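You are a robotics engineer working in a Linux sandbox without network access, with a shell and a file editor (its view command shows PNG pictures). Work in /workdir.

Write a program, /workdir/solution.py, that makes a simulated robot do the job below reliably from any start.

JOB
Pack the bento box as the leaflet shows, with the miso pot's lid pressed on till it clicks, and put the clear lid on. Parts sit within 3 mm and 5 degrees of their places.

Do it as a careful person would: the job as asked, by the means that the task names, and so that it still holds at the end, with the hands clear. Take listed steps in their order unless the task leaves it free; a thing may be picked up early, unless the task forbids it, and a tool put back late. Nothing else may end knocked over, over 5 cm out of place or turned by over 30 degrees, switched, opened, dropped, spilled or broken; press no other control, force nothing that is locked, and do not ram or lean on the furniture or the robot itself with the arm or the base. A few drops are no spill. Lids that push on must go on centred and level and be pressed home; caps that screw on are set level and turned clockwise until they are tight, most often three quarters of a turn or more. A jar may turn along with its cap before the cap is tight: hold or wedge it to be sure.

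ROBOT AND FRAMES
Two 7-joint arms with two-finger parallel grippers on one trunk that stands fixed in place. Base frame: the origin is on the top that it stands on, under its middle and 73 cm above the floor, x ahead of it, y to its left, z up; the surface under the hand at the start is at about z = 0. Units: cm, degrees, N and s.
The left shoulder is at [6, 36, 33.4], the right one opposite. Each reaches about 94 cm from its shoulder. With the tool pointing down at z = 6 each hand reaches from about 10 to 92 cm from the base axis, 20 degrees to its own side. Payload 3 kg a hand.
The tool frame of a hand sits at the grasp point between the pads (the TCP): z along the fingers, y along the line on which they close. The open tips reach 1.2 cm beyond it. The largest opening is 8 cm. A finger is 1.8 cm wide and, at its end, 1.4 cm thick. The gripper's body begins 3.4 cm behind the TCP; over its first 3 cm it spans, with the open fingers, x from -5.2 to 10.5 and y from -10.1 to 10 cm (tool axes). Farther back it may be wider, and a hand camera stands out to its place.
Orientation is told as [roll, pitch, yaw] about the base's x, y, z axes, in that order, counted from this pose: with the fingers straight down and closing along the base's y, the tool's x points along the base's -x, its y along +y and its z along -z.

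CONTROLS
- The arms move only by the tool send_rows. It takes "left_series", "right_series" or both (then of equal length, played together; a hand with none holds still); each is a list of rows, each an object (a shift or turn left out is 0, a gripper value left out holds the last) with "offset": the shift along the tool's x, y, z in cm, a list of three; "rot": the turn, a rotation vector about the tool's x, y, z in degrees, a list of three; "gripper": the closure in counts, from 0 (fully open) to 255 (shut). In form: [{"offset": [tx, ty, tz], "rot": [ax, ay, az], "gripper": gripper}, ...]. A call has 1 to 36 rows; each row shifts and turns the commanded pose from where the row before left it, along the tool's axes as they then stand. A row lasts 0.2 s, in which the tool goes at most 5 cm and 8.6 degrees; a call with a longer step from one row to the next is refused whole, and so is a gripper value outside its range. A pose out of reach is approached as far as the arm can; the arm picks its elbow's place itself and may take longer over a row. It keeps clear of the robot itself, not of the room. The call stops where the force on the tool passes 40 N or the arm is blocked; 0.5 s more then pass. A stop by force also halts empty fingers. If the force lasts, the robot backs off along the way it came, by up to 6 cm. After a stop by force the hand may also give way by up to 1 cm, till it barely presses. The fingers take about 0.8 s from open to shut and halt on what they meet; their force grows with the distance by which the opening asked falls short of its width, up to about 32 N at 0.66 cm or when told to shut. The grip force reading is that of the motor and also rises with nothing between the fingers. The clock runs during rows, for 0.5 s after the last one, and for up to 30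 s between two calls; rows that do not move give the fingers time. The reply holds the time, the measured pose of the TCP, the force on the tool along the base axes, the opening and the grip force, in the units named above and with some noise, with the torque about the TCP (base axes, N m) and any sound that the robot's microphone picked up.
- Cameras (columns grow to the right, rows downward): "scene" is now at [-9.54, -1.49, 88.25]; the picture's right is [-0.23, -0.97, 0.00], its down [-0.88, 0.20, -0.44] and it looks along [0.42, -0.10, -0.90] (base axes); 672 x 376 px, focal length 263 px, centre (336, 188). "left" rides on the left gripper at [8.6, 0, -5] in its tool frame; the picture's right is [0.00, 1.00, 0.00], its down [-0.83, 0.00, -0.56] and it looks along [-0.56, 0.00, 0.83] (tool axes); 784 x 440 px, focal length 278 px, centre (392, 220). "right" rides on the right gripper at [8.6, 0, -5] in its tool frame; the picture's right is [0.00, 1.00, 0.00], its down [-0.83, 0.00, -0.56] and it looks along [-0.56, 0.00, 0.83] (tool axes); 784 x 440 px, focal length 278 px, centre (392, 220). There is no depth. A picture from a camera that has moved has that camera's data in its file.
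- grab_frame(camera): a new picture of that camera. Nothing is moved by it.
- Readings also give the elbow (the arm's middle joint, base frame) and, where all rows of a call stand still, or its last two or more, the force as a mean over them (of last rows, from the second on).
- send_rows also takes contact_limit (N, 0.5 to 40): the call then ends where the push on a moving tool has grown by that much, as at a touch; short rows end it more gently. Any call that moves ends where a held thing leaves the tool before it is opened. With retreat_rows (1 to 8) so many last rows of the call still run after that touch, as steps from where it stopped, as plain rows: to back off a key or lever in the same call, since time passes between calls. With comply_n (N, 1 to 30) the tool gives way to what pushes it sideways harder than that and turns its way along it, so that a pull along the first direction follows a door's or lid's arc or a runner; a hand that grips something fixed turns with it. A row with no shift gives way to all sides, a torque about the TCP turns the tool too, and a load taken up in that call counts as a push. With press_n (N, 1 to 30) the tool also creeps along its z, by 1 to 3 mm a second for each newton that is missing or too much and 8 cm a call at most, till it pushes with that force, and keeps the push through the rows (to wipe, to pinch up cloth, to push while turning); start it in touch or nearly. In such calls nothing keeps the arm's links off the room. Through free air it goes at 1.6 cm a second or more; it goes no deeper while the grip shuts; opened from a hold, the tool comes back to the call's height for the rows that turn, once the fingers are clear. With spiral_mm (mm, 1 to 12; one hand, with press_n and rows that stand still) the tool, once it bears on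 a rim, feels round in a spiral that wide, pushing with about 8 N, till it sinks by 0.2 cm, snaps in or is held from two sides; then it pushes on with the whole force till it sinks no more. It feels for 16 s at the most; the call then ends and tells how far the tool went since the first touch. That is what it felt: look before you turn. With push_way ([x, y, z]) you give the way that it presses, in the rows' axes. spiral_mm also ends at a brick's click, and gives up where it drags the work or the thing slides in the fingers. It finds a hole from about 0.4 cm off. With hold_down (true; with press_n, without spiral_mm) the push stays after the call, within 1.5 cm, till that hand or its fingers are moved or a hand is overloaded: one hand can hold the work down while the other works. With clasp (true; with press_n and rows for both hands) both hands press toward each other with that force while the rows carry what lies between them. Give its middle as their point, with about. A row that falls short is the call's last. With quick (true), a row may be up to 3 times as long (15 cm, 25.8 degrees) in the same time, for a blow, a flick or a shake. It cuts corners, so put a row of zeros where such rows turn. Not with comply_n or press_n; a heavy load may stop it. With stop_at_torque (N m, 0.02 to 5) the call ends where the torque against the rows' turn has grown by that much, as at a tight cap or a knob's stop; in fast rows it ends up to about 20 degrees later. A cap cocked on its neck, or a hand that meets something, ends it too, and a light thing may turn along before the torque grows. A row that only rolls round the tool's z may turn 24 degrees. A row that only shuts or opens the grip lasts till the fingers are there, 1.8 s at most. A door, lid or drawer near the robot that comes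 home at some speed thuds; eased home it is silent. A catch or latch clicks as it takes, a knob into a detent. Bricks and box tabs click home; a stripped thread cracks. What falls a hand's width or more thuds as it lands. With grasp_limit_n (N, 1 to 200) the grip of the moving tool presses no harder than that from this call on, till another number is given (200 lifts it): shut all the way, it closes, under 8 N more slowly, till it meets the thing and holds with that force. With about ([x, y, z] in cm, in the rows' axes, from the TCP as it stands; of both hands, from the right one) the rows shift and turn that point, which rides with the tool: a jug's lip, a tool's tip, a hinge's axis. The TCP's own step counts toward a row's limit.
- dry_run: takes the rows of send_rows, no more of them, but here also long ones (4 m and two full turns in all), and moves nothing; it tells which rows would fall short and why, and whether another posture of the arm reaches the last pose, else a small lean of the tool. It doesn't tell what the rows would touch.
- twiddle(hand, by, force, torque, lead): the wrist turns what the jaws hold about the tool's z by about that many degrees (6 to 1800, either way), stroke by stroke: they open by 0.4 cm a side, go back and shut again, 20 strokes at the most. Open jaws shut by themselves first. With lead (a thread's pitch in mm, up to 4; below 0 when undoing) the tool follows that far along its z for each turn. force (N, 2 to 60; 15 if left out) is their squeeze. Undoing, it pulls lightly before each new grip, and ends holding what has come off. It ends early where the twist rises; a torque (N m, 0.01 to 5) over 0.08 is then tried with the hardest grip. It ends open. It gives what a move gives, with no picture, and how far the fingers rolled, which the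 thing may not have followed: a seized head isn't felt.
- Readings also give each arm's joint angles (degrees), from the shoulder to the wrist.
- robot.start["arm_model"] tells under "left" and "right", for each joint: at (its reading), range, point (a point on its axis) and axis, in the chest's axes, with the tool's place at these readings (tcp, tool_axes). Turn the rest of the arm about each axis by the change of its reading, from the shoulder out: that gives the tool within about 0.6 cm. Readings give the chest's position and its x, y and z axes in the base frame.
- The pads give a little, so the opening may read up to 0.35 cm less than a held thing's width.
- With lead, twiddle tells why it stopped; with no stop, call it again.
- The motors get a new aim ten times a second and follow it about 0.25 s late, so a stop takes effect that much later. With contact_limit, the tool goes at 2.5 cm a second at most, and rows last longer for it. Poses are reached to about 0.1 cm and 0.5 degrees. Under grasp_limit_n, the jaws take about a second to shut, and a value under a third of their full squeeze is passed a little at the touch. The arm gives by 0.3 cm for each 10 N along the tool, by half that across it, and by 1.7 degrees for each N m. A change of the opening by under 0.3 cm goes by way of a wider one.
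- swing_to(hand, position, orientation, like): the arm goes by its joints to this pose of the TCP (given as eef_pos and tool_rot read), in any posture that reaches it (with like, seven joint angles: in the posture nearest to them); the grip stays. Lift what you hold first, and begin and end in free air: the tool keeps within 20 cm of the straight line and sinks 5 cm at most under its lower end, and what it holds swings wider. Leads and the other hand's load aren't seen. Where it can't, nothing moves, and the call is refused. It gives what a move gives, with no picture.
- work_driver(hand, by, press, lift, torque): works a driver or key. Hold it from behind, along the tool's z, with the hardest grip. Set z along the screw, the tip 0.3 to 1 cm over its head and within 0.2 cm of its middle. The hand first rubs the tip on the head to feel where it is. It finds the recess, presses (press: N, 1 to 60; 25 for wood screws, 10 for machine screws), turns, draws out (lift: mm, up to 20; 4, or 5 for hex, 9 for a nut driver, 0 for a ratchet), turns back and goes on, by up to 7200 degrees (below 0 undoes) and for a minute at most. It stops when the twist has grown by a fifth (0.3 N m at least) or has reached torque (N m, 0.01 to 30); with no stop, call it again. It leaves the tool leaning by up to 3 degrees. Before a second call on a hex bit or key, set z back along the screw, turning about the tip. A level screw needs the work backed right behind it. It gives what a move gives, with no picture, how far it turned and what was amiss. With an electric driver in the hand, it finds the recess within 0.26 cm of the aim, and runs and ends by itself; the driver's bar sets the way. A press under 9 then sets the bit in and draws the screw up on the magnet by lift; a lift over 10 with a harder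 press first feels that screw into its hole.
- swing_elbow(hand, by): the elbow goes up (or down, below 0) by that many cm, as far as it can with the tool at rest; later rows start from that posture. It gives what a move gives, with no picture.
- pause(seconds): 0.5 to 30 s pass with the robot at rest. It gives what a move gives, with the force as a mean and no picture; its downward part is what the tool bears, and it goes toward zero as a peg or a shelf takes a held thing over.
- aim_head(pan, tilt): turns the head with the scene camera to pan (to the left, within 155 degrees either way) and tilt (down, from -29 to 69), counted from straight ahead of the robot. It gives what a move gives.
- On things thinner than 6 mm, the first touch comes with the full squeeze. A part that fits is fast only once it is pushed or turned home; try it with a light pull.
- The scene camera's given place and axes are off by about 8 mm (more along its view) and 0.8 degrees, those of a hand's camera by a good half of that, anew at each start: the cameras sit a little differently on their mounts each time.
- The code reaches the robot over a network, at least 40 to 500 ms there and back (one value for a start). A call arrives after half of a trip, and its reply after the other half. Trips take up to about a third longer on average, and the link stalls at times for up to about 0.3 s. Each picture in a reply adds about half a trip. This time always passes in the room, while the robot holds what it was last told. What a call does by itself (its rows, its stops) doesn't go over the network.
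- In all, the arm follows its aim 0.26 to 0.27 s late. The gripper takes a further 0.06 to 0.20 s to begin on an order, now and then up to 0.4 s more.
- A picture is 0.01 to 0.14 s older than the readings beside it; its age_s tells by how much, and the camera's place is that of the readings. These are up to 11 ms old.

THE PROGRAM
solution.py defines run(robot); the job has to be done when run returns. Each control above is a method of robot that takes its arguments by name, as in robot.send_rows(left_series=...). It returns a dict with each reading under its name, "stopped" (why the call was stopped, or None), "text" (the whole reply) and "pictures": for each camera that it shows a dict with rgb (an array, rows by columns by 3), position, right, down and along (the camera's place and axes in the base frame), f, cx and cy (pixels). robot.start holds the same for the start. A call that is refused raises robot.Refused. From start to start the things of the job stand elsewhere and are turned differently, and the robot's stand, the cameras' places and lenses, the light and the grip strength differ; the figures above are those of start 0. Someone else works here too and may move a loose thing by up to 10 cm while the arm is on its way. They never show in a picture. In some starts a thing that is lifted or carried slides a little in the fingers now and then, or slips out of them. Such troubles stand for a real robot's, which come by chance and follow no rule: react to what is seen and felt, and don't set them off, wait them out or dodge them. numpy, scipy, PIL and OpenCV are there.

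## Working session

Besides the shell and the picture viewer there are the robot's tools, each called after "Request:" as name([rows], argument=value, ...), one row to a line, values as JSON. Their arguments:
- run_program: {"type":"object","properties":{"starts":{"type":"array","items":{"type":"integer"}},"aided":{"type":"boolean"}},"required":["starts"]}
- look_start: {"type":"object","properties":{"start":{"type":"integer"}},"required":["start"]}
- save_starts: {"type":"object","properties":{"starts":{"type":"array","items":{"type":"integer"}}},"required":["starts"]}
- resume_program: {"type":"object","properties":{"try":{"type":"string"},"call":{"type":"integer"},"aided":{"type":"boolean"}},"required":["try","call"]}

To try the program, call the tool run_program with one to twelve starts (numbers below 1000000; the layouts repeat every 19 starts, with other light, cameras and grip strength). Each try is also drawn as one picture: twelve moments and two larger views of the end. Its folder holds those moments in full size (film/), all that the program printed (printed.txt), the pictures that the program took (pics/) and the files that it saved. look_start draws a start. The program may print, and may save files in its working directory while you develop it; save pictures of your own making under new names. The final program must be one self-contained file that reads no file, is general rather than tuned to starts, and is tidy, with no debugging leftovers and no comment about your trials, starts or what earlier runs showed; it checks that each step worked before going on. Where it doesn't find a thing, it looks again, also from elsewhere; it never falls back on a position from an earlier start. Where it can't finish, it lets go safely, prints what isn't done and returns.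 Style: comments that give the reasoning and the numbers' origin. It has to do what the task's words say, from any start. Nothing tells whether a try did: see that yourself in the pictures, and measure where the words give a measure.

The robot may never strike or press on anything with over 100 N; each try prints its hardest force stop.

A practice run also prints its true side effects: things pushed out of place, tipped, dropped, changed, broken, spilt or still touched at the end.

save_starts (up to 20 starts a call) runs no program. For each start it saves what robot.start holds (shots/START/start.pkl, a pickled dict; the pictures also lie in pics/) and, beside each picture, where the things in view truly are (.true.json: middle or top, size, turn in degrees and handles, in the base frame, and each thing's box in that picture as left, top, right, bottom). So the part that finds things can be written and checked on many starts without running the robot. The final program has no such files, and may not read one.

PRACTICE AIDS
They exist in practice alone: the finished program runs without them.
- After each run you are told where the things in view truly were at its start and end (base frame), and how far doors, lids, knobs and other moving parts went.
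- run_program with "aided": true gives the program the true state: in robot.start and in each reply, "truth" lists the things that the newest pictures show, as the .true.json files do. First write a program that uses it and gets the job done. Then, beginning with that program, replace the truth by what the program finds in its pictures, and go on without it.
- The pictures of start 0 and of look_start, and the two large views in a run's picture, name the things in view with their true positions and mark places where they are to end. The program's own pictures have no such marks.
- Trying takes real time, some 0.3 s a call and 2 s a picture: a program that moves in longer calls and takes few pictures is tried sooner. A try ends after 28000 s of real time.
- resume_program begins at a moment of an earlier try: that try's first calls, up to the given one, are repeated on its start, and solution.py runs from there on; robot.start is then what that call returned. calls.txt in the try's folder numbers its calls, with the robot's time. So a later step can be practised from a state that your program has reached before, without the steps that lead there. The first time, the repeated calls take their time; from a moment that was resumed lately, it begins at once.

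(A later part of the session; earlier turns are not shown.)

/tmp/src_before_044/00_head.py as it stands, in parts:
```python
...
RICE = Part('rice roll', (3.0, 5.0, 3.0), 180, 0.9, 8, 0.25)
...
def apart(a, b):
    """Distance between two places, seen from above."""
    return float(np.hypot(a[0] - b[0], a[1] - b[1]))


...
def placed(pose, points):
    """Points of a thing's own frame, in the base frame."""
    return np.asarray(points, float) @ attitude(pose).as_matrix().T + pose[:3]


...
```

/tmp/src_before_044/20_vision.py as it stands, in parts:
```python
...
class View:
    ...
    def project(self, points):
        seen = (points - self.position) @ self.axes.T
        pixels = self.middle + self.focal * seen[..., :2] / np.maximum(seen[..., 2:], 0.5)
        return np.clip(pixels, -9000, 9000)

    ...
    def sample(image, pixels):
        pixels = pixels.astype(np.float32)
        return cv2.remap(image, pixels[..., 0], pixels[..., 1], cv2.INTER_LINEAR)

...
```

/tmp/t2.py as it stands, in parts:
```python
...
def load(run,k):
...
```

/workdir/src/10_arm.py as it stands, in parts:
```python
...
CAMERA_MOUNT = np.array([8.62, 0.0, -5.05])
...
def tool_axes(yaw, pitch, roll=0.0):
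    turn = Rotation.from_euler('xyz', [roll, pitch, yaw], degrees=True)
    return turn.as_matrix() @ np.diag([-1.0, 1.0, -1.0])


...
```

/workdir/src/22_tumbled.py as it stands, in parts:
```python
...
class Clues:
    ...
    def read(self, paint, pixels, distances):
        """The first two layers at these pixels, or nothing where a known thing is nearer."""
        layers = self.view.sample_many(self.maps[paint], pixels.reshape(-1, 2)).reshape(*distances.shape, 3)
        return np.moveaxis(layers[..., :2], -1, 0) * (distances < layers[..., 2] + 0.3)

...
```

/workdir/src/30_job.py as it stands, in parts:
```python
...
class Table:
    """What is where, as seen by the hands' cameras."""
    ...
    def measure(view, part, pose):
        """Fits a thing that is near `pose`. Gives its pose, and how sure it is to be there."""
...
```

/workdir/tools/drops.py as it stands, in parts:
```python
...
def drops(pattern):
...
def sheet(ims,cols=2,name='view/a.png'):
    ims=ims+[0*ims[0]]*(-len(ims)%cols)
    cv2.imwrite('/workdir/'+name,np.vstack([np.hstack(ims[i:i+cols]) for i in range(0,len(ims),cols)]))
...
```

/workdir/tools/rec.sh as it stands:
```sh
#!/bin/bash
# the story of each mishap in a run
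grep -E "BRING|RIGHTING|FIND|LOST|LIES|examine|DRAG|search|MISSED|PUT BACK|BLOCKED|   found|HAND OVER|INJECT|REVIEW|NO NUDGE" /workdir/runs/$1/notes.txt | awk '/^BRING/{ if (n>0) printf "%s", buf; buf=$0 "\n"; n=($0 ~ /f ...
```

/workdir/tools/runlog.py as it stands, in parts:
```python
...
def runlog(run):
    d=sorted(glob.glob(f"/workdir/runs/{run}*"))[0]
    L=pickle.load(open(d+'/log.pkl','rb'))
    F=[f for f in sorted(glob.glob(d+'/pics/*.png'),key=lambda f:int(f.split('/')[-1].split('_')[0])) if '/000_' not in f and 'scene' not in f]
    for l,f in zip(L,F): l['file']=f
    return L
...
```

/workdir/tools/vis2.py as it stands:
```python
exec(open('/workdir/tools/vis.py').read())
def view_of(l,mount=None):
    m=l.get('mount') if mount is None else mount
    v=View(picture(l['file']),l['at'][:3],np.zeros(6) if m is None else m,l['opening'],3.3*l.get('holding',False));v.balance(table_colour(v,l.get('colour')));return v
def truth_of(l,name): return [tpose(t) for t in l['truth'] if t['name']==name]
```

Request:
run_program(starts=[26,101,102,103,104,105,106,107,108,109,110,111], aided=true)

```text
start 26: the program ran to its end; ended at 693 s after 443 calls; force stops 0; side effects: none; picture: runs/045_start26/film.png
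truly, at the start (base frame, cm): bento box middle [29.1, -3.8, 2.4], turned -94.0 degrees; long divider middle [42.9, -36.2, 2.9], turned -60.0 degrees; short divider middle [39.8, -38.0, 2.9], turned -60.0 degrees; rice roll middle [43.1, 32.8, 2.3], turned -76.0 degrees; rice roll middle [44.6, 26.5, 2.3], turned -76.0 degrees; rice roll middle [46.2, 20.2, 2.3], turned -76.0 degrees; omelette slice middle [36.7, 24.6, 2.0], turned -76.0 degrees; omelette slice middle [38.2, 18.3, 2.0], turned -76.0 degrees; sushi roll middle [29.6, 22.9, 2.1], turned -76.0 degrees; sushi roll middle [31.1, 16.6, 2.1], turned -76.0 degrees; cherry tomato middle [28.0, 29.4, 2.1], turned -76.0 degrees; meatball middle [35.1, 31.1, 2.2], turned -76.0 degrees; green side cup middle [44.1, 6.0, 1.0], turned -101.0 degrees; orange side cup middle [50.1, -7.4, 1.0], turned -90.0 degrees; miso pot middle [42.4, -7.2, 1.3], turned -103.0 degrees; bento lid middle [23.1, -33.0, 1.7], turned -90.0 degrees
truly, at the end (base frame, cm): bento box middle [28.0, -4.1, 2.4], turned -95.0 degrees; long divider middle [28.0, -4.0, 2.4], turned -95.0 degrees; short divider middle [28.0, -4.1, 2.4], turned -5.0 degrees; rice roll middle [32.7, -2.2, 2.0], turned -95.0 degrees; rice roll middle [33.0, 1.5, 2.0], turned -95.0 degrees; rice roll middle [33.2, 5.0, 2.0], turned -94.0 degrees; omelette slice middle [23.8, 0.0, 1.7], turned -94.0 degrees; omelette slice middle [24.3, 4.6, 1.7], turned -95.0 degrees; sushi roll middle [23.0, -9.7, 1.8], turned -93.0 degrees; sushi roll middle [23.3, -6.1, 1.8], turned -95.0 degrees; cherry tomato middle [32.2, -7.8, 2.2], turned -80.0 degrees; meatball middle [31.6, -13.1, 2.3], turned -81.0 degrees; green side cup middle [32.2, -7.7, 1.5], turned -137.0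 degrees; orange side cup middle [31.7, -13.2, 1.5], turned -19.0 degrees; miso pot middle [22.7, -13.4, 1.8], turned -108.0 degrees; bento lid middle [28.0, -4.1, 5.5], turned -94.0 degrees

start 101: the program ran to its end; ended at 985 s after 648 calls; force stops 0; side effects: none; picture: runs/045_start101/film.png
truly, at the start (base frame, cm): bento box middle [30.4, -2.0, 2.4], turned -86.0 degrees; long divider middle [54.0, -33.3, 2.9], turned -121.0 degrees; short divider middle [50.9, -31.5, 2.9], turned -121.0 degrees; rice roll middle [38.4, 34.1, 2.3], turned -76.0 degrees; rice roll middle [40.0, 27.8, 2.3], turned -76.0 degrees; rice roll middle [41.6, 21.5, 2.3], turned -76.0 degrees; omelette slice middle [32.1, 25.8, 2.0], turned -76.0 degrees; omelette slice middle [33.7, 19.5, 2.0], turned -76.0 degrees; sushi roll middle [25.0, 24.0, 2.1], turned -76.0 degrees; sushi roll middle [26.6, 17.7, 2.1], turned -76.0 degrees; cherry tomato middle [23.3, 30.4, 2.1], turned -76.0 degrees; meatball middle [30.4, 32.3, 2.2], turned -76.0 degrees; green side cup middle [45.3, 8.2, 1.0], turned -96.0 degrees; orange side cup middle [46.7, -2.8, 1.0], turned -92.0 degrees; miso pot middle [46.9, -8.8, 1.3], turned -77.0 degrees; bento lid middle [27.1, -31.8, 1.7], turned -111.0 degrees
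truly, at the end (base frame, cm): bento box middle [30.2, -2.5, 2.4], turned -86.0 degrees; long divider middle [30.2, -2.5, 2.4], turned -86.0 degrees; short divider middle [30.2, -2.5, 2.4], turned -176.0 degrees; rice roll middle [34.5, 0.1, 2.0], turned 56.0 degrees; rice roll middle [34.3, 3.6, 2.0], turned -86.0 degrees; rice roll middle [34.1, 7.4, 2.0], turned -85.0 degrees; omelette slice middle [25.4, 0.9, 1.7], turned -86.0 degrees; omelette slice middle [25.2, 5.4, 1.7], turned -86.0 degrees; sushi roll middle [26.1, -8.9, 1.8], turned -84.0 degrees; sushi roll middle [25.9, -5.4, 1.8], turned -84.0 degrees; cherry tomato middle [35.1, -5.6, 2.2], turned -121.0 degrees; meatball middle [35.2, -10.8, 2.2], turned -77.0 degrees; green side cup middle [35.1, -5.5, 1.5], turned -29.0 degrees; orange side cup middle [35.4, -10.8, 1.5], turned -13.0 degrees; miso pot middle [26.4, -12.5, 1.8], turned 2.0 degrees; bento lid middle [30.3, -2.6, 5.5], turned -86.0 degrees

start 102: the program ran to its end; ended at 688 s after 464 calls; force stops 0; side effects: none; picture: runs/045_start102/film.png
truly, at the start (base frame, cm): bento box middle [29.1, -3.8, 2.4], turned -94.0 degrees; long divider middle [43.0, -36.2, 2.9], turned -60.0 degrees; short divider middle [39.8, -38.0, 2.9], turned -60.0 degrees; rice roll middle [43.1, 32.9, 2.3], turned -76.0 degrees; rice roll middle [44.6, 26.5, 2.3], turned -76.0 degrees; rice roll middle [46.1, 20.2, 2.3], turned -76.0 degrees; omelette slice middle [36.6, 24.6, 2.0], turned -76.0 degrees; omelette slice middle [38.2, 18.3, 2.0], turned -76.0 degrees; sushi roll middle [29.6, 22.9, 2.1], turned -76.0 degrees; sushi roll middle [31.1, 16.6, 2.1], turned -76.0 degrees; cherry tomato middle [28.0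, 29.4, 2.1], turned -76.0 degrees; meatball middle [35.1, 31.1, 2.2], turned -76.0 degrees; green side cup middle [44.1, 6.0, 1.0], turned -101.0 degrees; orange side cup middle [50.1, -7.4, 1.0], turned -90.0 degrees; miso pot middle [42.4, -7.2, 1.3], turned -103.0 degrees; bento lid middle [23.1, -33.0, 1.7], turned -90.0 degrees
truly, at the end (base frame, cm): bento box middle [28.6, -4.4, 2.4], turned -93.0 degrees; long divider middle [28.6, -4.3, 2.4], turned -93.0 degrees; short divider middle [28.6, -4.4, 2.4], turned -3.0 degrees; rice roll middle [33.3, -2.3, 2.0], turned -93.0 degrees; rice roll middle [33.4, 1.3, 2.0], turned -92.0 degrees; rice roll middle [33.6, 5.0, 2.0], turned -92.0 degrees; omelette slice middle [24.4, -0.4, 1.7], turned -93.0 degrees; omelette slice middle [24.7, 4.2, 1.7], turned -93.0 degrees; sushi roll middle [23.8, -10.1, 1.8], turned -94.0 degrees; sushi roll middle [24.0, -6.5, 1.8], turned -92.0 degrees; cherry tomato middle [33.0, -7.8, 2.2], turned -79.0 degrees; meatball middle [32.6, -13.2, 2.3], turned -79.0 degrees; green side cup middle [33.0, -7.8, 1.5], turned -134.0 degrees; orange side cup middle [32.5, -13.2, 1.5], turned -19.0 degrees; miso pot middle [23.6, -13.8, 1.8], turned -105.0 degrees; bento lid middle [28.7, -4.4, 5.5], turned -93.0 degrees

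start 103: the program ran to its end; ended at 688 s after 461 calls; force stops 0; side effects: none; picture: runs/045_start103/film.png
truly, at the start (base frame, cm): bento box middle [27.6, -3.3, 2.4], turned -88.0 degrees; long divider middle [50.1, -37.2, 2.9], turned -87.0 degrees; short divider middle [46.5, -37.4, 2.9], turned -87.0 degrees; rice roll middle [38.2, 29.8, 2.3], turned -99.0 degrees; rice roll middle [37.2, 23.4, 2.3], turned -99.0 degrees; rice roll middle [36.2, 17.0, 2.3], turned -99.0 degrees; omelette slice middle [29.1, 24.7, 2.0], turned -99.0 degrees; omelette slice middle [28.1, 18.3, 2.0], turned -99.0 degrees; sushi roll middle [21.9, 25.8, 2.1], turned -99.0 degrees; sushi roll middle [20.8, 19.4, 2.1], turned -99.0 degrees; cherry tomato middle [22.9, 32.4, 2.1], turned -99.0 degrees; meatball middle [30.1, 31.3, 2.2], turned -99.0 degrees; green side cup middle [42.8, 7.2, 1.0], turned -77.0 degrees; orange side cup middle [42.9, -1.3, 1.0], turned -112.0 degrees; miso pot middle [48.7, -10.6, 1.3], turned -73.0 degrees; bento lid middle [30.0, -35.8, 1.7], turned -99.0 degrees
truly, at the end (base frame, cm): bento box middle [27.4, -3.7, 2.4], turned -88.0 degrees; long divider middle [27.4, -3.7, 2.4], turned -88.0 degrees; short divider middle [27.4, -3.7, 2.4], turned -178.0 degrees; rice roll middle [31.8, -1.1, 2.0], turned -88.0 degrees; rice roll middle [31.6, 2.4, 2.0], turned -88.0 degrees; rice roll middle [31.4, 6.1, 2.0], turned -88.0 degrees; omelette slice middle [22.8, -0.1, 1.7], turned -88.0 degrees; omelette slice middle [22.7, 4.5, 1.7], turned -88.0 degrees; sushi roll middle [23.3, -9.8, 1.8], turned -86.0 degrees; sushi roll middle [23.0, -6.3, 1.8], turned -88.0 degrees; cherry tomato middle [32.1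, -6.8, 2.2], turned -171.0 degrees; meatball middle [32.3, -12.2, 2.3], turned -97.0 degrees; green side cup middle [32.0, -6.8, 1.5], turned -74.0 degrees; orange side cup middle [32.2, -12.2, 1.5], turned -110.0 degrees; miso pot middle [23.3, -13.5, 1.8], turned -146.0 degrees; bento lid middle [27.4, -3.7, 5.5], turned -87.0 degrees

start 104: the program ran to its end; ended at 647 s after 436 calls; force stops 0; side effects: none; picture: runs/045_start104/film.png
truly, at the start (base frame, cm): bento box middle [29.4, -3.2, 2.4], turned -100.0 degrees; long divider middle [47.9, -37.8, 2.9], turned -64.0 degrees; short divider middle [44.7, -39.4, 2.9], turned -64.0 degrees; rice roll middle [41.3, 33.1, 2.3], turned -89.0 degrees; rice roll middle [41.4, 26.6, 2.3], turned -89.0 degrees; rice roll middle [41.5, 20.1, 2.3], turned -89.0 degrees; omelette slice middle [33.2, 26.5, 2.0], turned -89.0 degrees; omelette slice middle [33.3, 20.0, 2.0], turned -89.0 degrees; sushi roll middle [25.9, 26.4, 2.1], turned -89.0 degrees; sushi roll middle [26.0, 19.9, 2.1], turned -89.0 degrees; cherry tomato middle [25.8, 33.1, 2.1], turned -89.0 degrees; meatball middle [33.1, 33.2, 2.2], turned -89.0 degrees; green side cup middle [47.0, 7.6, 1.0], turned -98.0 degrees; orange side cup middle [49.1, -1.9, 1.0], turned -93.0 degrees; miso pot middle [47.6, -7.8, 1.3], turned -94.0 degrees; bento lid middle [24.2, -33.9, 1.7], turned -93.0 degrees
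truly, at the end (base frame, cm): bento box middle [29.1, -3.3, 2.4], turned -99.0 degrees; long divider middle [29.1, -3.4, 2.4], turned -99.0 degrees; short divider middle [29.1, -3.4, 2.4], turned -9.0 degrees; rice roll middle [34.0, -1.8, 2.0], turned -100.0 degrees; rice roll middle [34.6, 1.7, 2.0], turned -99.0 degrees; rice roll middle [35.1, 5.4, 2.0], turned -99.0 degrees; omelette slice middle [25.4, 1.0, 1.7], turned -99.0 degrees; omelette slice middle [26.1, 5.5, 1.7], turned -99.0 degrees; sushi roll middle [23.7, -8.6, 1.8], turned -99.0 degrees; sushi roll middle [24.3, -5.0, 1.8], turned -99.0 degrees; cherry tomato middle [32.9, -7.3, 2.2], turned -144.0 degrees; meatball middle [32.1, -12.7, 2.3], turned -83.0 degrees; green side cup middle [32.9, -7.2, 1.5], turned -63.0 degrees; orange side cup middle [32.2, -12.7, 1.5], turned -43.0 degrees; miso pot middle [23.2, -12.1, 1.8], turned -163.0 degrees; bento lid middle [29.1, -3.3, 5.5], turned -99.0 degrees

start 105: the program ran to its end; ended at 968 s after 611 calls; force stops 0; side effects: none; picture: runs/045_start105/film.png
truly, at the start (base frame, cm): bento box middle [29.0, 5.7, 2.4], turned -82.0 degrees; long divider middle [45.5, -22.7, 2.9], turned -84.0 degrees; short divider middle [41.9, -23.0, 2.9], turned -84.0 degrees; rice roll middle [35.6, 42.2, 2.3], turned -84.0 degrees; rice roll middle [36.3, 35.8, 2.3], turned -84.0 degrees; rice roll middle [36.9, 29.3, 2.3], turned -84.0 degrees; omelette slice middle [28.1, 34.9, 2.0], turned -84.0 degrees; omelette slice middle [28.8, 28.5, 2.0], turned -84.0 degrees; sushi roll middle [20.8, 34.2, 2.1], turned -84.0 degrees; sushi roll middle [21.5, 27.7, 2.1], turned -84.0 degrees; meatball middle [27.4, 41.6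, 2.2], turned -84.0 degrees; green side cup middle [46.4, 19.3, 1.0], turned -107.0 degrees; orange side cup middle [46.2, 10.0, 1.0], turned -85.0 degrees; miso pot middle [44.3, 2.8, 1.3], turned -92.0 degrees; bento lid middle [23.2, -26.7, 1.7], turned -96.0 degrees; pot lid middle [46.8, -3.1, 0.6], turned 120.0 degrees
truly, at the end (base frame, cm): bento box middle [28.6, 5.1, 2.4], turned -82.0 degrees; long divider middle [28.6, 5.1, 2.4], turned -82.0 degrees; short divider middle [28.6, 5.1, 2.4], turned -172.0 degrees; rice roll middle [32.7, 8.1, 2.0], turned -82.0 degrees; rice roll middle [32.0, 11.7, 2.0], turned -81.0 degrees; rice roll middle [31.6, 15.2, 2.0], turned -81.0 degrees; omelette slice middle [23.6, 8.1, 1.7], turned -82.0 degrees; omelette slice middle [23.0, 12.8, 1.7], turned -82.0 degrees; sushi roll middle [25.0, -1.5, 1.8], turned -81.0 degrees; sushi roll middle [24.5, 2.0, 1.8], turned -81.0 degrees; cherry tomato middle [33.6, 2.5, 2.2], turned -119.0 degrees; meatball middle [34.2, -2.8, 2.2], turned -41.0 degrees; green side cup middle [33.5, 2.5, 1.5], turned -143.0 degrees; orange side cup middle [34.3, -2.8, 1.5], turned -77.0 degrees; miso pot middle [25.4, -5.0, 1.8], turned -91.0 degrees; bento lid middle [28.7, 5.1, 5.5], turned -82.0 degrees

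start 106: the program ran to its end; ended at 924 s after 493 calls; force stops 0; side effects: none; picture: runs/045_start106/film.png
truly, at the start (base frame, cm): bento box middle [27.2, -4.5, 2.4], turned -98.0 degrees; long divider middle [48.3, -36.3, 2.9], turned -97.0 degrees; short divider middle [44.8, -35.9, 2.9], turned -97.0 degrees; rice roll middle [35.8, 29.8, 2.3], turned -93.0 degrees; rice roll middle [35.4, 23.3, 2.3], turned -93.0 degrees; rice roll middle [35.1, 16.8, 2.3], turned -93.0 degrees; omelette slice middle [27.2, 23.7, 2.0], turned -93.0 degrees; omelette slice middle [26.9, 17.2, 2.0], turned -93.0 degrees; sushi roll middle [19.9, 24.1, 2.1], turned -93.0 degrees; sushi roll middle [19.6, 17.6, 2.1], turned -93.0 degrees; cherry tomato middle [20.3, 30.8, 2.1], turned -93.0 degrees; meatball middle [27.6, 30.4, 2.2], turned -93.0 degrees; green side cup middle [49.6, 5.3, 1.0], turned -102.0 degrees; orange side cup middle [42.9, -1.8, 1.0], turned -83.0 degrees; miso pot middle [44.7, -9.5, 1.3], turned -59.0 degrees; bento lid middle [27.2, -37.6, 1.7], turned -90.0 degrees
truly, at the end (base frame, cm): bento box middle [26.6, -4.7, 2.4], turned -97.0 degrees; long divider middle [26.6, -4.7, 2.4], turned -97.0 degrees; short divider middle [26.6, -4.7, 2.4], turned -7.0 degrees; rice roll middle [31.4, -2.9, 2.0], turned -97.0 degrees; rice roll middle [31.9, 0.7, 2.0], turned -97.0 degrees; rice roll middle [32.4, 4.3, 2.0], turned -97.0 degrees; omelette slice middle [22.7, -0.5, 1.7], turned -97.0 degrees; omelette slice middle [23.4, 4.0, 1.7], turned -98.0 degrees; sushi roll middle [21.4, -10.1, 1.8], turned -100.0 degrees; sushi roll middle [21.9, -6.5, 1.8], turned -97.0 degrees; cherry tomato middle [30.6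, -8.4, 2.2], turned -101.0 degrees; meatball middle [29.9, -13.9, 2.3], turned -101.0 degrees; green side cup middle [30.7, -8.5, 1.5], turned -49.0 degrees; orange side cup middle [29.8, -13.9, 1.5], turned -76.0 degrees; miso pot middle [20.9, -13.4, 1.8], turned -45.0 degrees; bento lid middle [26.6, -4.7, 5.5], turned -98.0 degrees

start 107: the program ran to its end; ended at 736 s after 557 calls; force stops 0; side effects: none; picture: runs/045_start107/film.png
truly, at the start (base frame, cm): bento box middle [30.2, -4.9, 2.4], turned -86.0 degrees; long divider middle [50.0, -37.1, 2.9], turned -87.0 degrees; short divider middle [46.4, -37.3, 2.9], turned -87.0 degrees; rice roll middle [32.1, 27.5, 2.3], turned -94.0 degrees; rice roll middle [31.7, 21.0, 2.3], turned -94.0 degrees; rice roll middle [31.3, 14.5, 2.3], turned -94.0 degrees; omelette slice middle [23.5, 21.5, 2.0], turned -94.0 degrees; omelette slice middle [23.1, 15.0, 2.0], turned -94.0 degrees; sushi roll middle [16.3, 22.0, 2.1], turned -94.0 degrees; sushi roll middle [15.9, 15.5, 2.1], turned -94.0 degrees; cherry tomato middle [16.7, 28.7, 2.1], turned -94.0 degrees; meatball middle [24.0, 28.2, 2.2], turned -94.0 degrees; green side cup middle [41.8, 12.9, 1.0], turned -118.0 degrees; orange side cup middle [45.2, -0.5, 1.0], turned -76.0 degrees; miso pot middle [44.1, -9.8, 1.3], turned -66.0 degrees; bento lid middle [28.5, -36.5, 1.7], turned -73.0 degrees
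truly, at the end (base frame, cm): bento box middle [30.0, -5.4, 2.4], turned -86.0 degrees; long divider middle [30.1, -5.3, 2.4], turned -86.0 degrees; short divider middle [30.0, -5.3, 2.4], turned -176.0 degrees; rice roll middle [34.3, -2.6, 2.0], turned -86.0 degrees; rice roll middle [34.1, 1.0, 2.0], turned -86.0 degrees; rice roll middle [33.8, 4.6, 2.0], turned -86.0 degrees; omelette slice middle [25.3, -1.9, 1.7], turned -86.0 degrees; omelette slice middle [24.9, 2.6, 1.7], turned -85.0 degrees; sushi roll middle [26.1, -11.7, 1.8], turned -84.0 degrees; sushi roll middle [25.7, -8.1, 1.8], turned -88.0 degrees; cherry tomato middle [34.8, -8.1, 2.2], turned -130.0 degrees; meatball middle [35.2, -13.7, 2.3], turned -119.0 degrees; green side cup middle [34.7, -8.2, 1.5], turned -114.0 degrees; orange side cup middle [35.3, -13.7, 1.5], turned -71.0 degrees; miso pot middle [26.3, -15.4, 1.8], turned -17.0 degrees; bento lid middle [30.0, -5.4, 5.5], turned -86.0 degrees

start 108: the program ran to its end; ended at 803 s after 406 calls; force stops 0; side effects: none; picture: runs/045_start108/film.png
truly, at the start (base frame, cm): bento box middle [25.7, -4.0, 2.4], turned -82.0 degrees; long divider middle [49.1, -33.5, 2.9], turned -90.0 degrees; short divider middle [45.5, -33.5, 2.9], turned -90.0 degrees; rice roll middle [34.1, 32.0, 2.3], turned -99.0 degrees; rice roll middle [33.1, 25.5, 2.3], turned -99.0 degrees; rice roll middle [32.0, 19.1, 2.3], turned -99.0 degrees; omelette slice middle [25.0, 26.8, 2.0], turned -99.0 degrees; omelette slice middle [23.9, 20.4, 2.0], turned -99.0 degrees; sushi roll middle [17.8, 28.0, 2.1], turned -99.0 degrees; sushi roll middle [16.7, 21.5, 2.1], turned -99.0 degrees; cherry tomato middle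 [18.8, 34.6, 2.1], turned -99.0 degrees; meatball middle [26.0, 33.4, 2.2], turned -99.0 degrees; green side cup middle [46.0, 11.9, 1.0], turned -84.0 degrees; orange side cup middle [48.6, -0.6, 1.0], turned -90.0 degrees; miso pot middle [41.9, -7.7, 1.3], turned -74.0 degrees; bento lid middle [27.1, -35.5, 1.7], turned -120.0 degrees
truly, at the end (base frame, cm): bento box middle [26.1, -3.7, 2.4], turned -82.0 degrees; long divider middle [26.1, -3.6, 2.4], turned -82.0 degrees; short divider middle [26.1, -3.7, 2.4], turned -172.0 degrees; rice roll middle [30.3, -0.7, 2.0], turned -81.0 degrees; rice roll middle [29.7, 3.0, 2.0], turned -81.0 degrees; rice roll middle [29.2, 6.3, 2.0], turned -82.0 degrees; omelette slice middle [21.3, -0.8, 1.7], turned -82.0 degrees; omelette slice middle [20.6, 3.8, 1.7], turned -82.0 degrees; sushi roll middle [17.8, 28.0, 2.1], turned -99.0 degrees; sushi roll middle [16.7, 21.5, 2.1], turned -99.0 degrees; cherry tomato middle [18.8, 34.6, 2.1], turned -99.0 degrees; meatball middle [33.1, -4.7, 1.7], turned -126.0 degrees; green side cup middle [29.6, -7.3, 1.5], turned -96.0 degrees; orange side cup middle [31.8, -11.6, 1.5], turned -6.0 degrees; miso pot middle [41.9, -7.7, 1.3], turned -74.0 degrees; bento lid middle [27.1, -35.5, 1.7], turned -120.0 degrees
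Stopped: operands could not be broadcast together with shapes (6,) (4,) .
Not done: meatball, cherry tomato, sushi roll, sushi roll, miso pot, pot lid, bento lid.

start 109: the program ran to its end; ended at 1032 s after 536 calls; force stops 0; side effects: none; picture: runs/045_start109/film.png
truly, at the start (base frame, cm): bento box middle [25.6, -3.5, 2.4], turned -83.0 degrees; long divider middle [48.9, -34.9, 2.9], turned -91.0 degrees; short divider middle [45.3, -34.8, 2.9], turned -91.0 degrees; rice roll middle [35.3, 32.6, 2.3], turned -95.0 degrees; rice roll middle [34.7, 26.1, 2.3], turned -95.0 degrees; rice roll middle [34.2, 19.6, 2.3], turned -95.0 degrees; omelette slice middle [26.6, 26.8, 2.0], turned -95.0 degrees; omelette slice middle [26.0, 20.4, 2.0], turned -95.0 degrees; sushi roll middle [19.3, 27.5, 2.1], turned -95.0 degrees; sushi roll middle [18.7, 21.0, 2.1], turned -95.0 degrees; cherry tomato middle [19.9, 34.1, 2.1], turned -95.0 degrees; meatball middle [27.2, 33.5, 2.2], turned -95.0 degrees; green side cup middle [47.2, 7.0, 1.0], turned -108.0 degrees; orange side cup middle [45.4, -3.5, 1.0], turned -57.0 degrees; miso pot middle [40.6, -10.4, 1.3], turned -101.0 degrees; bento lid middle [26.8, -37.4, 1.7], turned -115.0 degrees
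truly, at the end (base frame, cm): bento box middle [25.5, -4.0, 2.4], turned -83.0 degrees; long divider middle [25.5, -4.0, 2.4], turned -83.0 degrees; short divider middle [25.5, -4.0, 2.4], turned -173.0 degrees; rice roll middle [29.7, -1.1, 2.0], turned -117.0 degrees; rice roll middle [29.3, 2.4, 2.0], turned -83.0 degrees; rice roll middle [28.9, 6.0, 2.0], turned -83.0 degrees; omelette slice middle [20.6, -0.8, 1.7], turned -83.0 degrees; omelette slice middle [20.2, 3.8, 1.7], turned -84.0 degrees; sushi roll middle [21.8, -10.5, 1.8], turned -83.0 degrees; sushi roll middle [21.3, -6.9, 1.8], turned -83.0 degrees; cherry tomato middle [30.4, -6.8, 2.2], turned -132.0 degrees; meatball middle [30.9, -12.0, 2.3], turned -118.0 degrees; green side cup middle [30.3, -6.7, 1.5], turned -36.0 degrees; orange side cup middle [31.0, -12.1, 1.5], turned -96.0 degrees; miso pot middle [22.1, -14.1, 1.8], turned -64.0 degrees; bento lid middle [25.5, -4.0, 5.5], turned -84.0 degrees

start 110: the program ran to its end; ended at 740 s after 523 calls; force stops 0; side effects: none; picture: runs/045_start110/film.png
truly, at the start (base frame, cm): bento box middle [31.4, -0.4, 2.4], turned -92.0 degrees; long divider middle [49.6, -38.5, 2.9], turned -84.0 degrees; short divider middle [46.0, -38.8, 2.9], turned -84.0 degrees; rice roll middle [42.3, 32.0, 2.3], turned -89.0 degrees; rice roll middle [42.4, 25.5, 2.3], turned -89.0 degrees; rice roll middle [42.5, 19.0, 2.3], turned -89.0 degrees; omelette slice middle [34.2, 25.4, 2.0], turned -89.0 degrees; omelette slice middle [34.3, 18.9, 2.0], turned -89.0 degrees; sushi roll middle [26.9, 25.3, 2.1], turned -89.0 degrees; sushi roll middle [27.0, 18.8, 2.1], turned -89.0 degrees; cherry tomato middle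 [26.8, 32.0, 2.1], turned -89.0 degrees; meatball middle [34.1, 32.1, 2.2], turned -89.0 degrees; green side cup middle [47.6, 7.7, 1.0], turned -76.0 degrees; orange side cup middle [47.3, -2.2, 1.0], turned -61.0 degrees; miso pot middle [48.0, -10.7, 1.3], turned -86.0 degrees; bento lid middle [30.0, -37.1, 1.7], turned -88.0 degrees
truly, at the end (base frame, cm): bento box middle [30.5, -0.8, 2.4], turned -93.0 degrees; long divider middle [30.5, -0.8, 2.4], turned -93.0 degrees; short divider middle [30.6, -0.8, 2.4], turned -3.0 degrees; rice roll middle [35.2, 1.3, 2.0], turned -92.0 degrees; rice roll middle [35.3, 5.0, 2.0], turned -93.0 degrees; rice roll middle [35.5, 8.5, 2.0], turned -93.0 degrees; omelette slice middle [26.3, 3.2, 1.7], turned -92.0 degrees; omelette slice middle [26.6, 7.7, 1.7], turned -93.0 degrees; sushi roll middle [25.9, -6.6, 1.8], turned -95.0 degrees; sushi roll middle [25.9, -3.0, 1.8], turned -93.0 degrees; cherry tomato middle [35.0, -4.3, 2.2], turned -121.0 degrees; meatball middle [34.7, -9.7, 2.3], turned -92.0 degrees; green side cup middle [34.9, -4.3, 1.5], turned -18.0 degrees; orange side cup middle [34.6, -9.7, 1.5], turned -4.0 degrees; miso pot middle [25.6, -10.2, 1.8], turned -29.0 degrees; bento lid middle [30.6, -0.8, 5.5], turned -93.0 degrees

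start 111: the program ran to its end; ended at 727 s after 483 calls; force stops 0; side effects: none; picture: runs/045_start111/film.png
truly, at the start (base frame, cm): bento box middle [30.0, -3.3, 2.4], turned -85.0 degrees; long divider middle [49.6, -36.5, 2.9], turned -92.0 degrees; short divider middle [46.0, -36.4, 2.9], turned -92.0 degrees; rice roll middle [39.1, 27.8, 2.3], turned -125.0 degrees; rice roll middle [35.4, 22.5, 2.3], turned -125.0 degrees; rice roll middle [31.7, 17.2, 2.3], turned -125.0 degrees; omelette slice middle [28.6, 27.2, 2.0], turned -125.0 degrees; omelette slice middle [24.9, 21.8, 2.0], turned -125.0 degrees; sushi roll middle [22.6, 31.3, 2.1], turned -125.0 degrees; sushi roll middle [18.9, 26.0, 2.1], turned -125.0 degrees; cherry tomato middle [26.5, 36.8, 2.1], turned -125.0 degrees; meatball middle [32.5, 32.7, 2.2], turned -125.0 degrees; green side cup middle [46.5, 6.9, 1.0], turned -81.0 degrees; orange side cup middle [45.2, -0.7, 1.0], turned -91.0 degrees; miso pot middle [46.4, -10.3, 1.3], turned -82.0 degrees; bento lid middle [29.5, -31.9, 1.7], turned -98.0 degrees
truly, at the end (base frame, cm): bento box middle [29.8, -3.5, 2.4], turned -85.0 degrees; long divider middle [29.8, -3.4, 2.4], turned -85.0 degrees; short divider middle [29.8, -3.5, 2.4], turned -175.0 degrees; rice roll middle [34.2, -0.8, 2.0], turned -85.0 degrees; rice roll middle [33.9, 2.9, 2.0], turned -85.0 degrees; rice roll middle [33.5, 6.5, 2.0], turned -85.0 degrees; omelette slice middle [25.1, -0.2, 1.7], turned -86.0 degrees; omelette slice middle [24.7, 4.4, 1.7], turned -86.0 degrees; sushi roll middle [25.8, -9.9, 1.8], turned -87.0 degrees; sushi roll middle [25.5, -6.2, 1.8], turned -87.0 degrees; cherry tomato middle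 [34.6, -6.4, 2.2], turned -164.0 degrees; meatball middle [34.9, -11.8, 2.3], turned -119.0 degrees; green side cup middle [34.5, -6.5, 1.5], turned -2.0 degrees; orange side cup middle [34.9, -11.8, 1.5], turned -27.0 degrees; miso pot middle [26.1, -13.6, 1.8], turned -2.0 degrees; bento lid middle [29.8, -3.5, 5.5], turned -85.0 degrees
```

```bash
cd /workdir; tools/sum.sh 045; grep -A22 Traceback runs/045_start108/notes.txt | grep -v '\^' | tail -14; tools/rec.sh 045_start108 200; tools/rec.sh 045_start101 170 | head -20;  tools/rec.sh 045_start109 170 | head -20
```

```text
== 045_start101  
   rice(r) LOST,FIND; meatball(r) PINCHx4; cherry(r) PINCH,NUDGE; REV() PINCHx2
   worst [('green', 0.18), ('orange', 0.16), ('bento', 0.14)] turn 34.12 tilts [('rice', 90), ('meatball', 26)]
== 045_start102  
   
   worst [('rice', 0.14), ('rice', 0.14), ('omelette', 0.13)] turn 1.26 tilts []
== 045_start103  
   meatball(r) PINCH
   worst [('rice', 0.19), ('sushi', 0.16), ('omelette', 0.13)] turn 1.4 tilts []
== 045_start104  
   
   worst [('cherry', 0.13), ('green', 0.13), ('omelette', 0.12)] turn 0.62 tilts []
== 045_start105  
   meatball(r) MISSED,FIND; sushi(r) LOST,FIND
   worst [('meatball', 0.17), ('rice', 0.14), ('rice', 0.13)] turn 0.99 tilts [('meatball', 26)]
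== 045_start106  
   sushi(r) MISSED,FIND; pot(l) MISSED,FIND
   worst [('cherry', 0.15), ('omelette', 0.14), ('meatball', 0.13)] turn 2.5 tilts []
== 045_start107  
   
   worst [('cherry', 0.14), ('sushi', 0.11), ('rice', 0.11)] turn 2.51 tilts []
== 045_start108 Stopped: operands could not be broadcast together with shapes (6,) (4,) .
Not done: meatball, cherry tomato, sushi roll, sushi roll, miso pot, pot lid, bento lid. 
   meatball(r) LOST,FIND,RIGHTING,LOST,FIND,DRAG,FINDx3,NUDGE,NO NUDGE,FINDx2,NUDGE,NO NUDGE,FINDx3,DRAG,FIND,Traceback
== 045_start109  
   rice(r) LOST,FIND,RIGHTING,FIND
   worst [('meatball', 0.21), ('green', 0.16), ('omelette', 0.11)] turn 32.52 tilts [('rice', 90)]
== 045_start110  
   
   worst [('rice', 0.2), ('orange', 0.12), ('sushi', 0.1)] turn 2.58 tilts [('meatball', 10)]
== 045_start111  
   
   worst [('meatball', 0.2), ('orange', 0.2), ('rice', 0.12)] turn 1.73 tilts []
== 045_start26  
   
   worst [('omelette', 0.15), ('cherry', 0.15), ('sushi', 0.14)] turn 1.12 tilts [('meatball', 10)]
    stage()
  File "solution.py", line 2628, in pack
    self.advance()
  File "solution.py", line 2605, in advance
    self.set_aside(*sorted(strays, key=lambda stray: -stray.middle[2]))
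  File "solution.py", line 2107, in set_aside
    self.make_room(things[RANDOM.integers(len(things))])
  File "solution.py", line 2199, in make_room
    if next((what for how, what in means if how(what)), None) is not thing:
  File "solution.py", line 2199, in <genexpr>
    if next((what for how, what in means if how(what)), None) is not thing:
  File "solution.py", line 2185, in line_up
    shift, turn = self.offset(thing, place)
  File "solution.py", line 2514, in offset
BRING meatball [ 26.03 33.49 0.8 -90. ] right [ 26.03 33.49 3.56 135. 0. 0. ] 4.50 put [ 31.89 -11.53 3.66 98.49 0. 0. ]
 LOST [ 31.73 -8.84 8.63 100.9 0.1 0.1 ] 1.95
 FIND meatball
 examine meatball 0.55 [30.32 -6.35 2.18] [-90. 0. 0.] tilt 0 true [30.3, -6.4, 2.2] yaw -160 tilt 143
 LIES [30.35 -6.25 0.9 -0.04] tilt 0
RIGHTING meatball right [30.54 -6.3 3.95 74.96 0. 0. ] 4.50 put [42.2 -3.02 3.05 83.45 -0. 0. ] end tilt 0
 LOST [34.71 -5.26 9.49 78.2 0.2 0.5 ] 1.89
 FIND meatball
 examine meatball 0.41 [33.24 -4.09 1.39] [-90. 0. 0.] tilt 0 true [33.0, -4.5, 1.7] yaw -152 tilt 162
 LIES [ 33.24 -4.09 -0.01 -90. 0. 0. ] tilt 0
 DRAG meatball [33.24 -4.09 1.39] [33.24 -4.09 4.09 98.45 0. 0. ] [ 0.38 -2.17]
 FIND meatball
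 examine meatball 0.34 [33.16 -4.38 1.28] [-90. 0. 0.] tilt 0 true [33.2, -4.6, 1.7] yaw -146 tilt 162
 LIES [ 33.22 -4.58 0.5 -89.98] tilt 0
 FIND meatball
 examine meatball 0.41 [33.3 -3.99 1.29] [-90. 0. 0.] tilt 0 true [33.2, -4.6, 1.7] yaw -146 tilt 162
 LIES [ 33.2 -4.61 0.5 -89.93] tilt 0
 FIND meatball
 examine meatball 0.35 [33.12 -4.07 1.34] [-90. 0. 0.] tilt 0 true [33.2, -4.6, 1.7] yaw -146 tilt 162
 LIES [ 33.21 -4.6 0.5 -89.83] tilt 0
 NO NUDGE [-0.04 -0.01 1.72 0.08 0.5 0.2 ]
 FIND meatball
 examine meatball 0.37 [33.29 -4.03 1.29] [-90. 0. 0.] tilt 0 true [33.2, -4.6, 1.7] yaw -146 tilt 162
 LIES [ 33.18 -4.6 0.5 -90.07] tilt 0
 FIND meatball
 examine meatball 0.40 [33.13 -4.04 1.34] [-90. 0. 0.] tilt 0 true [33.2, -4.6, 1.7] yaw -146 tilt 162
 LIES [ 33.19 -4.58 0.5 -89.94] tilt 0
 NO NUDGE [ 0.07 0.12 1.72 -0.01 0.2 0.1 ]
 FIND meatball
 examine meatball 0.40 [33.19 -4.04 1.32] [-90. 0. 0.] tilt 0 true [33.2, -4.6, 1.7] yaw -146 tilt 162
 LIES [ 33.19 -4.59 0.5 -89.97] tilt 0
 FIND meatball
 examine meatball 0.36 [33.32 -4.01 1.34] [-90. 0. 0.] tilt 0 true [33.2, -4.6, 1.7] yaw -146 tilt 162
 LIES [ 33.22 -4.56 0.5 -89.99] tilt 0
 FIND meatball
 examine meatball 0.39 [33.27 -4.2 1.36] [-90. 0. 0.] tilt 0 true [33.2, -4.6, 1.7] yaw -146 tilt 162
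 LIES [ 33.27 -4.2 -0.04 -90. 0. 0. ] tilt 0
 DRAG meatball [33.27 -4.2 1.36] [33.27 -4.2 4.06 98.51 0. 0. ] [ 0.38 -2.17]
 FIND meatball
 examine meatball 0.39 [32.97 -4.31 1.44] [-90. 0. 0.] tilt 0 true [33.1, -4.7, 1.7] yaw -126 tilt 162
 LIES [ 32.97 -4.31 0.04 -90. 0. 0. ] tilt 0
BRING rice roll [ 38.49 34.18 0.8 -75.55] right [ 38.49 34.18 4.1 104.45 0. 0. ] 6.40 put [35.01 0.73 3.8 93.48 0. 0. ]
 LOST [ 37.65 26.11 9.45 101.3 -0.1 -0.1 ] 3.48
 FIND rice roll
 examine rice roll 0.62 [39.02 34.92 1.93] [-102.17 22.43 5.27] tilt 23 true [38.9, 34.5, 2.3] yaw -99 tilt 90
 examine rice roll 0.74 [38.92 34.58 2.1 ] [82.49 -3.8 -1.55] tilt 4 true [38.9, 34.5, 2.3] yaw -99 tilt 90
 LIES [38.91 34.52 0.8 83.42] tilt 0
REVIEW
BRING rice roll [ 35.42 32.69 0.8 -95.12] right [35.42 32.69 4.1 84.88 0. 0. ] 6.40 put [30.21 -0.41 3.8 96.6 0. 0. ]
 LOST [31.53 7.55 9.29 93.8 0. 0. ] 3.75
 FIND rice roll
 examine rice roll 0.85 [32.47 11.61 1.72] [-80.69 37.82 0.06] tilt 38 true [32.4, 11.6, 1.7] yaw 98 tilt 135
 examine rice roll 0.85 [32.45 11.6 1.7 ] [-83.12 37.7 -2.94] tilt 38 true [32.4, 11.6, 1.7] yaw 98 tilt 135
 LIES [ 32.27 12.5 0.52 -83.12 37.7 -2.94] tilt 38
RIGHTING rice roll right [32.45 11.6 1.6 98.76 2.26 2.32] 6.60 put [42.01 14.94 1.5 96.51 40. 0. ] end tilt 0
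 FIND rice roll
 examine rice roll 0.82 [41.95 15.09 1.52] [98.97 -2.02 -1.18] tilt 2 true [41.9, 15.1, 1.5] yaw -148 tilt 90
 LIES [ 41.96 15.08 -0. -81.41] tilt 0
REVIEW
BRING cherry tomato [ 20.01 34.17 0.8 -90. ] right fetch
RIGHTING cherry tomato right [ 20.33 34.09 3.04 165. -25. 0. ] 4.30 put [ 34.7 19.23 3.04 126.84 -25. 0. ] end tilt 0
BRING sushi roll [ 19.41 27.51 0.8 -93.44] right fetch
RIGHTING sushi roll right [ 19.52 27.43 2.98 146.56 -10. 0. ] 4.50 put [ 34.63 19.45 2.98 156.81 -10. 0. ] end tilt 0
```

```bash
cd /workdir; cat > /tmp/s6.py <<'E'
exec(open('/workdir/tools/drops.py').read())
def crop(l,spot,half=3.2,size=250):
    v=view_of(l);u=v.project(spot);h=half*v.focal/np.linalg.norm(v.position-spot);k=size/(2*h)
    im=np.clip(v.rgb*170,0,255).astype(np.uint8)[:,:,::-1]
    M=np.array([[k,0,size/2-k*u[0]],[0,k,size/2-k*u[1]]]);return cv2.warpAffine(im,M,(size,size),flags=cv2.INTER_CUBIC),v
ims=[]
for run,lo in (('045_start101',1),('045_start109',1),('044_start29',0)):
    L=runlog(run)
    ks=[k for k in range(len(L)-3) if all(L[k+j]['tag']=='look_round' for j in range(4))]
    k=ks[1] if run!='045_start109' else [x for x in ks][-1]
    k=ks[-1] if run=='045_start109' else ks[0]+4 if ks[0]+4 in ks else ks[0]
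    l=L[k];cam=l['at'][:3]+tool_axes(*l['at'][3:])@CAMERA_MOUNT
    t=min([t for t in l['truth'] if t['name']=='rice roll'],key=lambda t:apart(t['centre'],cam));print(run,k,t)
    for j in range(4): ims.append(crop(L[k+j],np.array(t['centre']))[0])
    kk=[k for k in range(len(L)) if L[k]['tag']=='inspect' and any(x['name']=='rice roll' and apart(x['centre'],L[k]['at'][:3]+tool_axes(*L[k]['at'][3:])@CAMERA_MOUNT)<1 for x in L[k]['truth'])][-2]
    ims.append(crop(L[kk],np.r_[(L[kk]['at'][:3]+tool_axes(*L[kk]['at'][3:])@CAMERA_MOUNT)[:2],2],6)[0])
sheet(ims,5)
E
python3 /tmp/s6.py
```

```text
045_start101 35 {'name': 'rice roll', 'centre': [38.9, 34.5, 2.3], 'size': [3.0, 5.0, 3.0], 'yaw': -99.0, 'tilt': 90, 'foot_top_z': [0.8, 3.8]}
045_start109 40 {'name': 'rice roll', 'centre': [41.9, 15.1, 1.5], 'size': [3.0, 5.0, 3.0], 'yaw': -148.0, 'tilt': 90, 'foot_top_z': [0.0, 3.0]}
044_start29 36 {'name': 'rice roll', 'centre': [36.0, 32.5, 2.3], 'size': [3.0, 5.0, 3.0], 'yaw': -84.0, 'tilt': 0, 'foot_top_z': [0.8, 3.8]}
```

View /workdir/view/a.png

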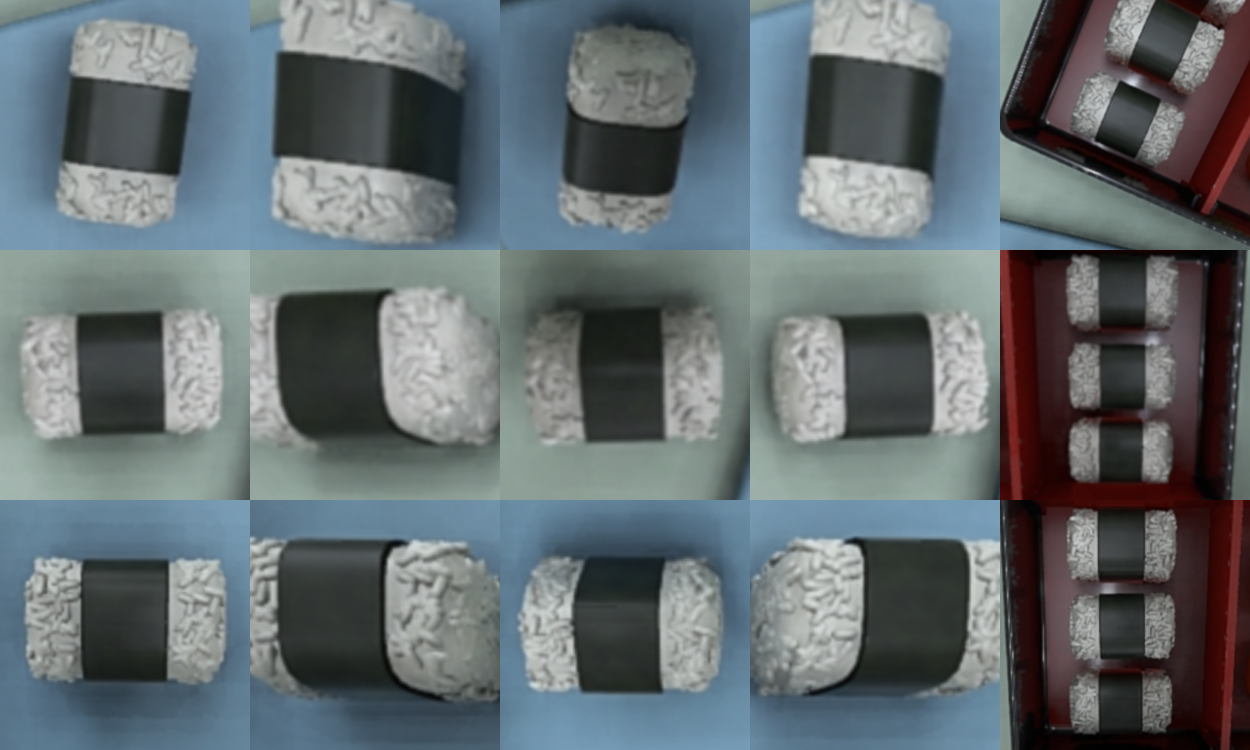

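```bash
cd /workdir; cat > /tmp/s7.py <<'E'
exec(open('/workdir/tools/drops.py').read())
import collections,pickle
out=[]
for d in sorted(glob.glob('/workdir/runs/039*')+glob.glob('/workdir/runs/04*')):
    r=os.path.basename(d)
    if not os.path.exists(d+'/log.pkl'): continue
    try: L=runlog(r)
    except Exception as e: continue
    if not any(t['name']=='rice roll' and t['tilt']>80 for l in L for t in l['truth']) and not r.startswith('045'): continue
    seen=collections.Counter()
    for i,l in enumerate(L):
        if 'file' not in l or l['holding'] or l['opening']<7: continue
        if abs(l['at'][4]-24)>2: continue
        cam=l['at'][:3]+tool_axes(*l['at'][3:])@CAMERA_MOUNT
        if abs(cam[2]-18)>1.5: continue
        for t in l['truth']:
            if t['name']=='rice roll' and apart(t['centre'],cam)<4.5 and (t['tilt']%90<3 or t['tilt']%90>87) and t['foot_top_z'][1]-t['foot_top_z'][0]<3.4:
                key=(round(t['centre'][0]),round(t['centre'][1]),round(t['tilt']/90))
                seen[key]+=1
                if seen[key]>2: continue
                v=view_of(l);best=max((M_ for M_ in [Table.measure(v,RICE,np.r_[t['centre'][:2],t['centre'][2]-1.5,y]) for y in ([t['yaw']] if t['tilt']<3 else range(0,180,20))]),key=lambda e:e[1])
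                if best[1]<0.5: continue
                x,y=np.mgrid[-1.6:1.61:0.04,-2.6:2.61:0.04]
                face=placed(best[0],np.stack([x,y,0*x+2.9],-1))
                out.append(dict(run=r,i=i,tilt=int(round(t['tilt']/90))*90,im=v.sample(v.rgb,v.project(face)),side=l['side'],centre=t['centre'],pose=best[0],off=apart(t['centre'],cam)))
pickle.dump(out,open('/tmp/rice.pkl','wb'));print(collections.Counter(o['tilt'] for o in out))
E
time python3 /tmp/s7.py; cat > /tmp/s8.py <<'E'
import pickle,numpy as np,cv2
O=pickle.load(open('/tmp/rice.pkl','rb'));ims=[];seen=set()
for tilt,n in ((0,28),(90,21),(180,14)):
    k=0
    for o in O:
        key=(o['run'],tilt,round(o['centre'][1]/2))
        if o['tilt']==tilt and key not in seen and k<n and (tilt or o['run'] in('045_start101','045_start109','045_start102','045_start103','045_start104','045_start105','045_start106','045_start107','045_start110','045_start111')):
            seen.add(key);k+=1
            im=o['im']/np.percentile(o['im'],92)*230;im=cv2.resize(np.clip(im,0,255).astype(np.uint8)[:,:,::-1],None,fx=1.4,fy=1.4)
            cv2.putText(im,'%s'%o['run'][1:].replace('_start','.'),(62,45),0,0.4,(0,255,255),1);cv2.putText(im,'%d'%tilt,(75,70),0,0.5,(0,255,255),1);ims.append(im)
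    ims+=[0*ims[0]]*(-len(ims)%7)
cv2.imwrite('/workdir/view/a.png',np.vstack([np.hstack(ims[i:i+7]) for i in range(0,len(ims),7)]))
E
python3 /tmp/s8.py
```

```text
Traceback (most recent call last):
  File "/tmp/s7.py", line 21, in <module>
    v=view_of(l);best=max((M_ for M_ in [Table.measure(v,RICE,np.r_[t['centre'][:2],t['centre'][2]-1.5,y]) for y in ([t['yaw']] if t['tilt']<3 else range(0,180,20))]),key=lambda e:e[1])
                                         ^^^^^
NameError: name 'Table' is not defined

real	0m1.013s
user	0m0.801s
sys	0m0.112s
Traceback (most recent call last):
  File "/tmp/s8.py", line 2, in <module>
    O=pickle.load(open('/tmp/rice.pkl','rb'));ims=[];seen=set()
                  ~~~~^^^^^^^^^^^^^^^^^^^^^^
FileNotFoundError: [Errno 2] No such file or directory: '/tmp/rice.pkl'
```

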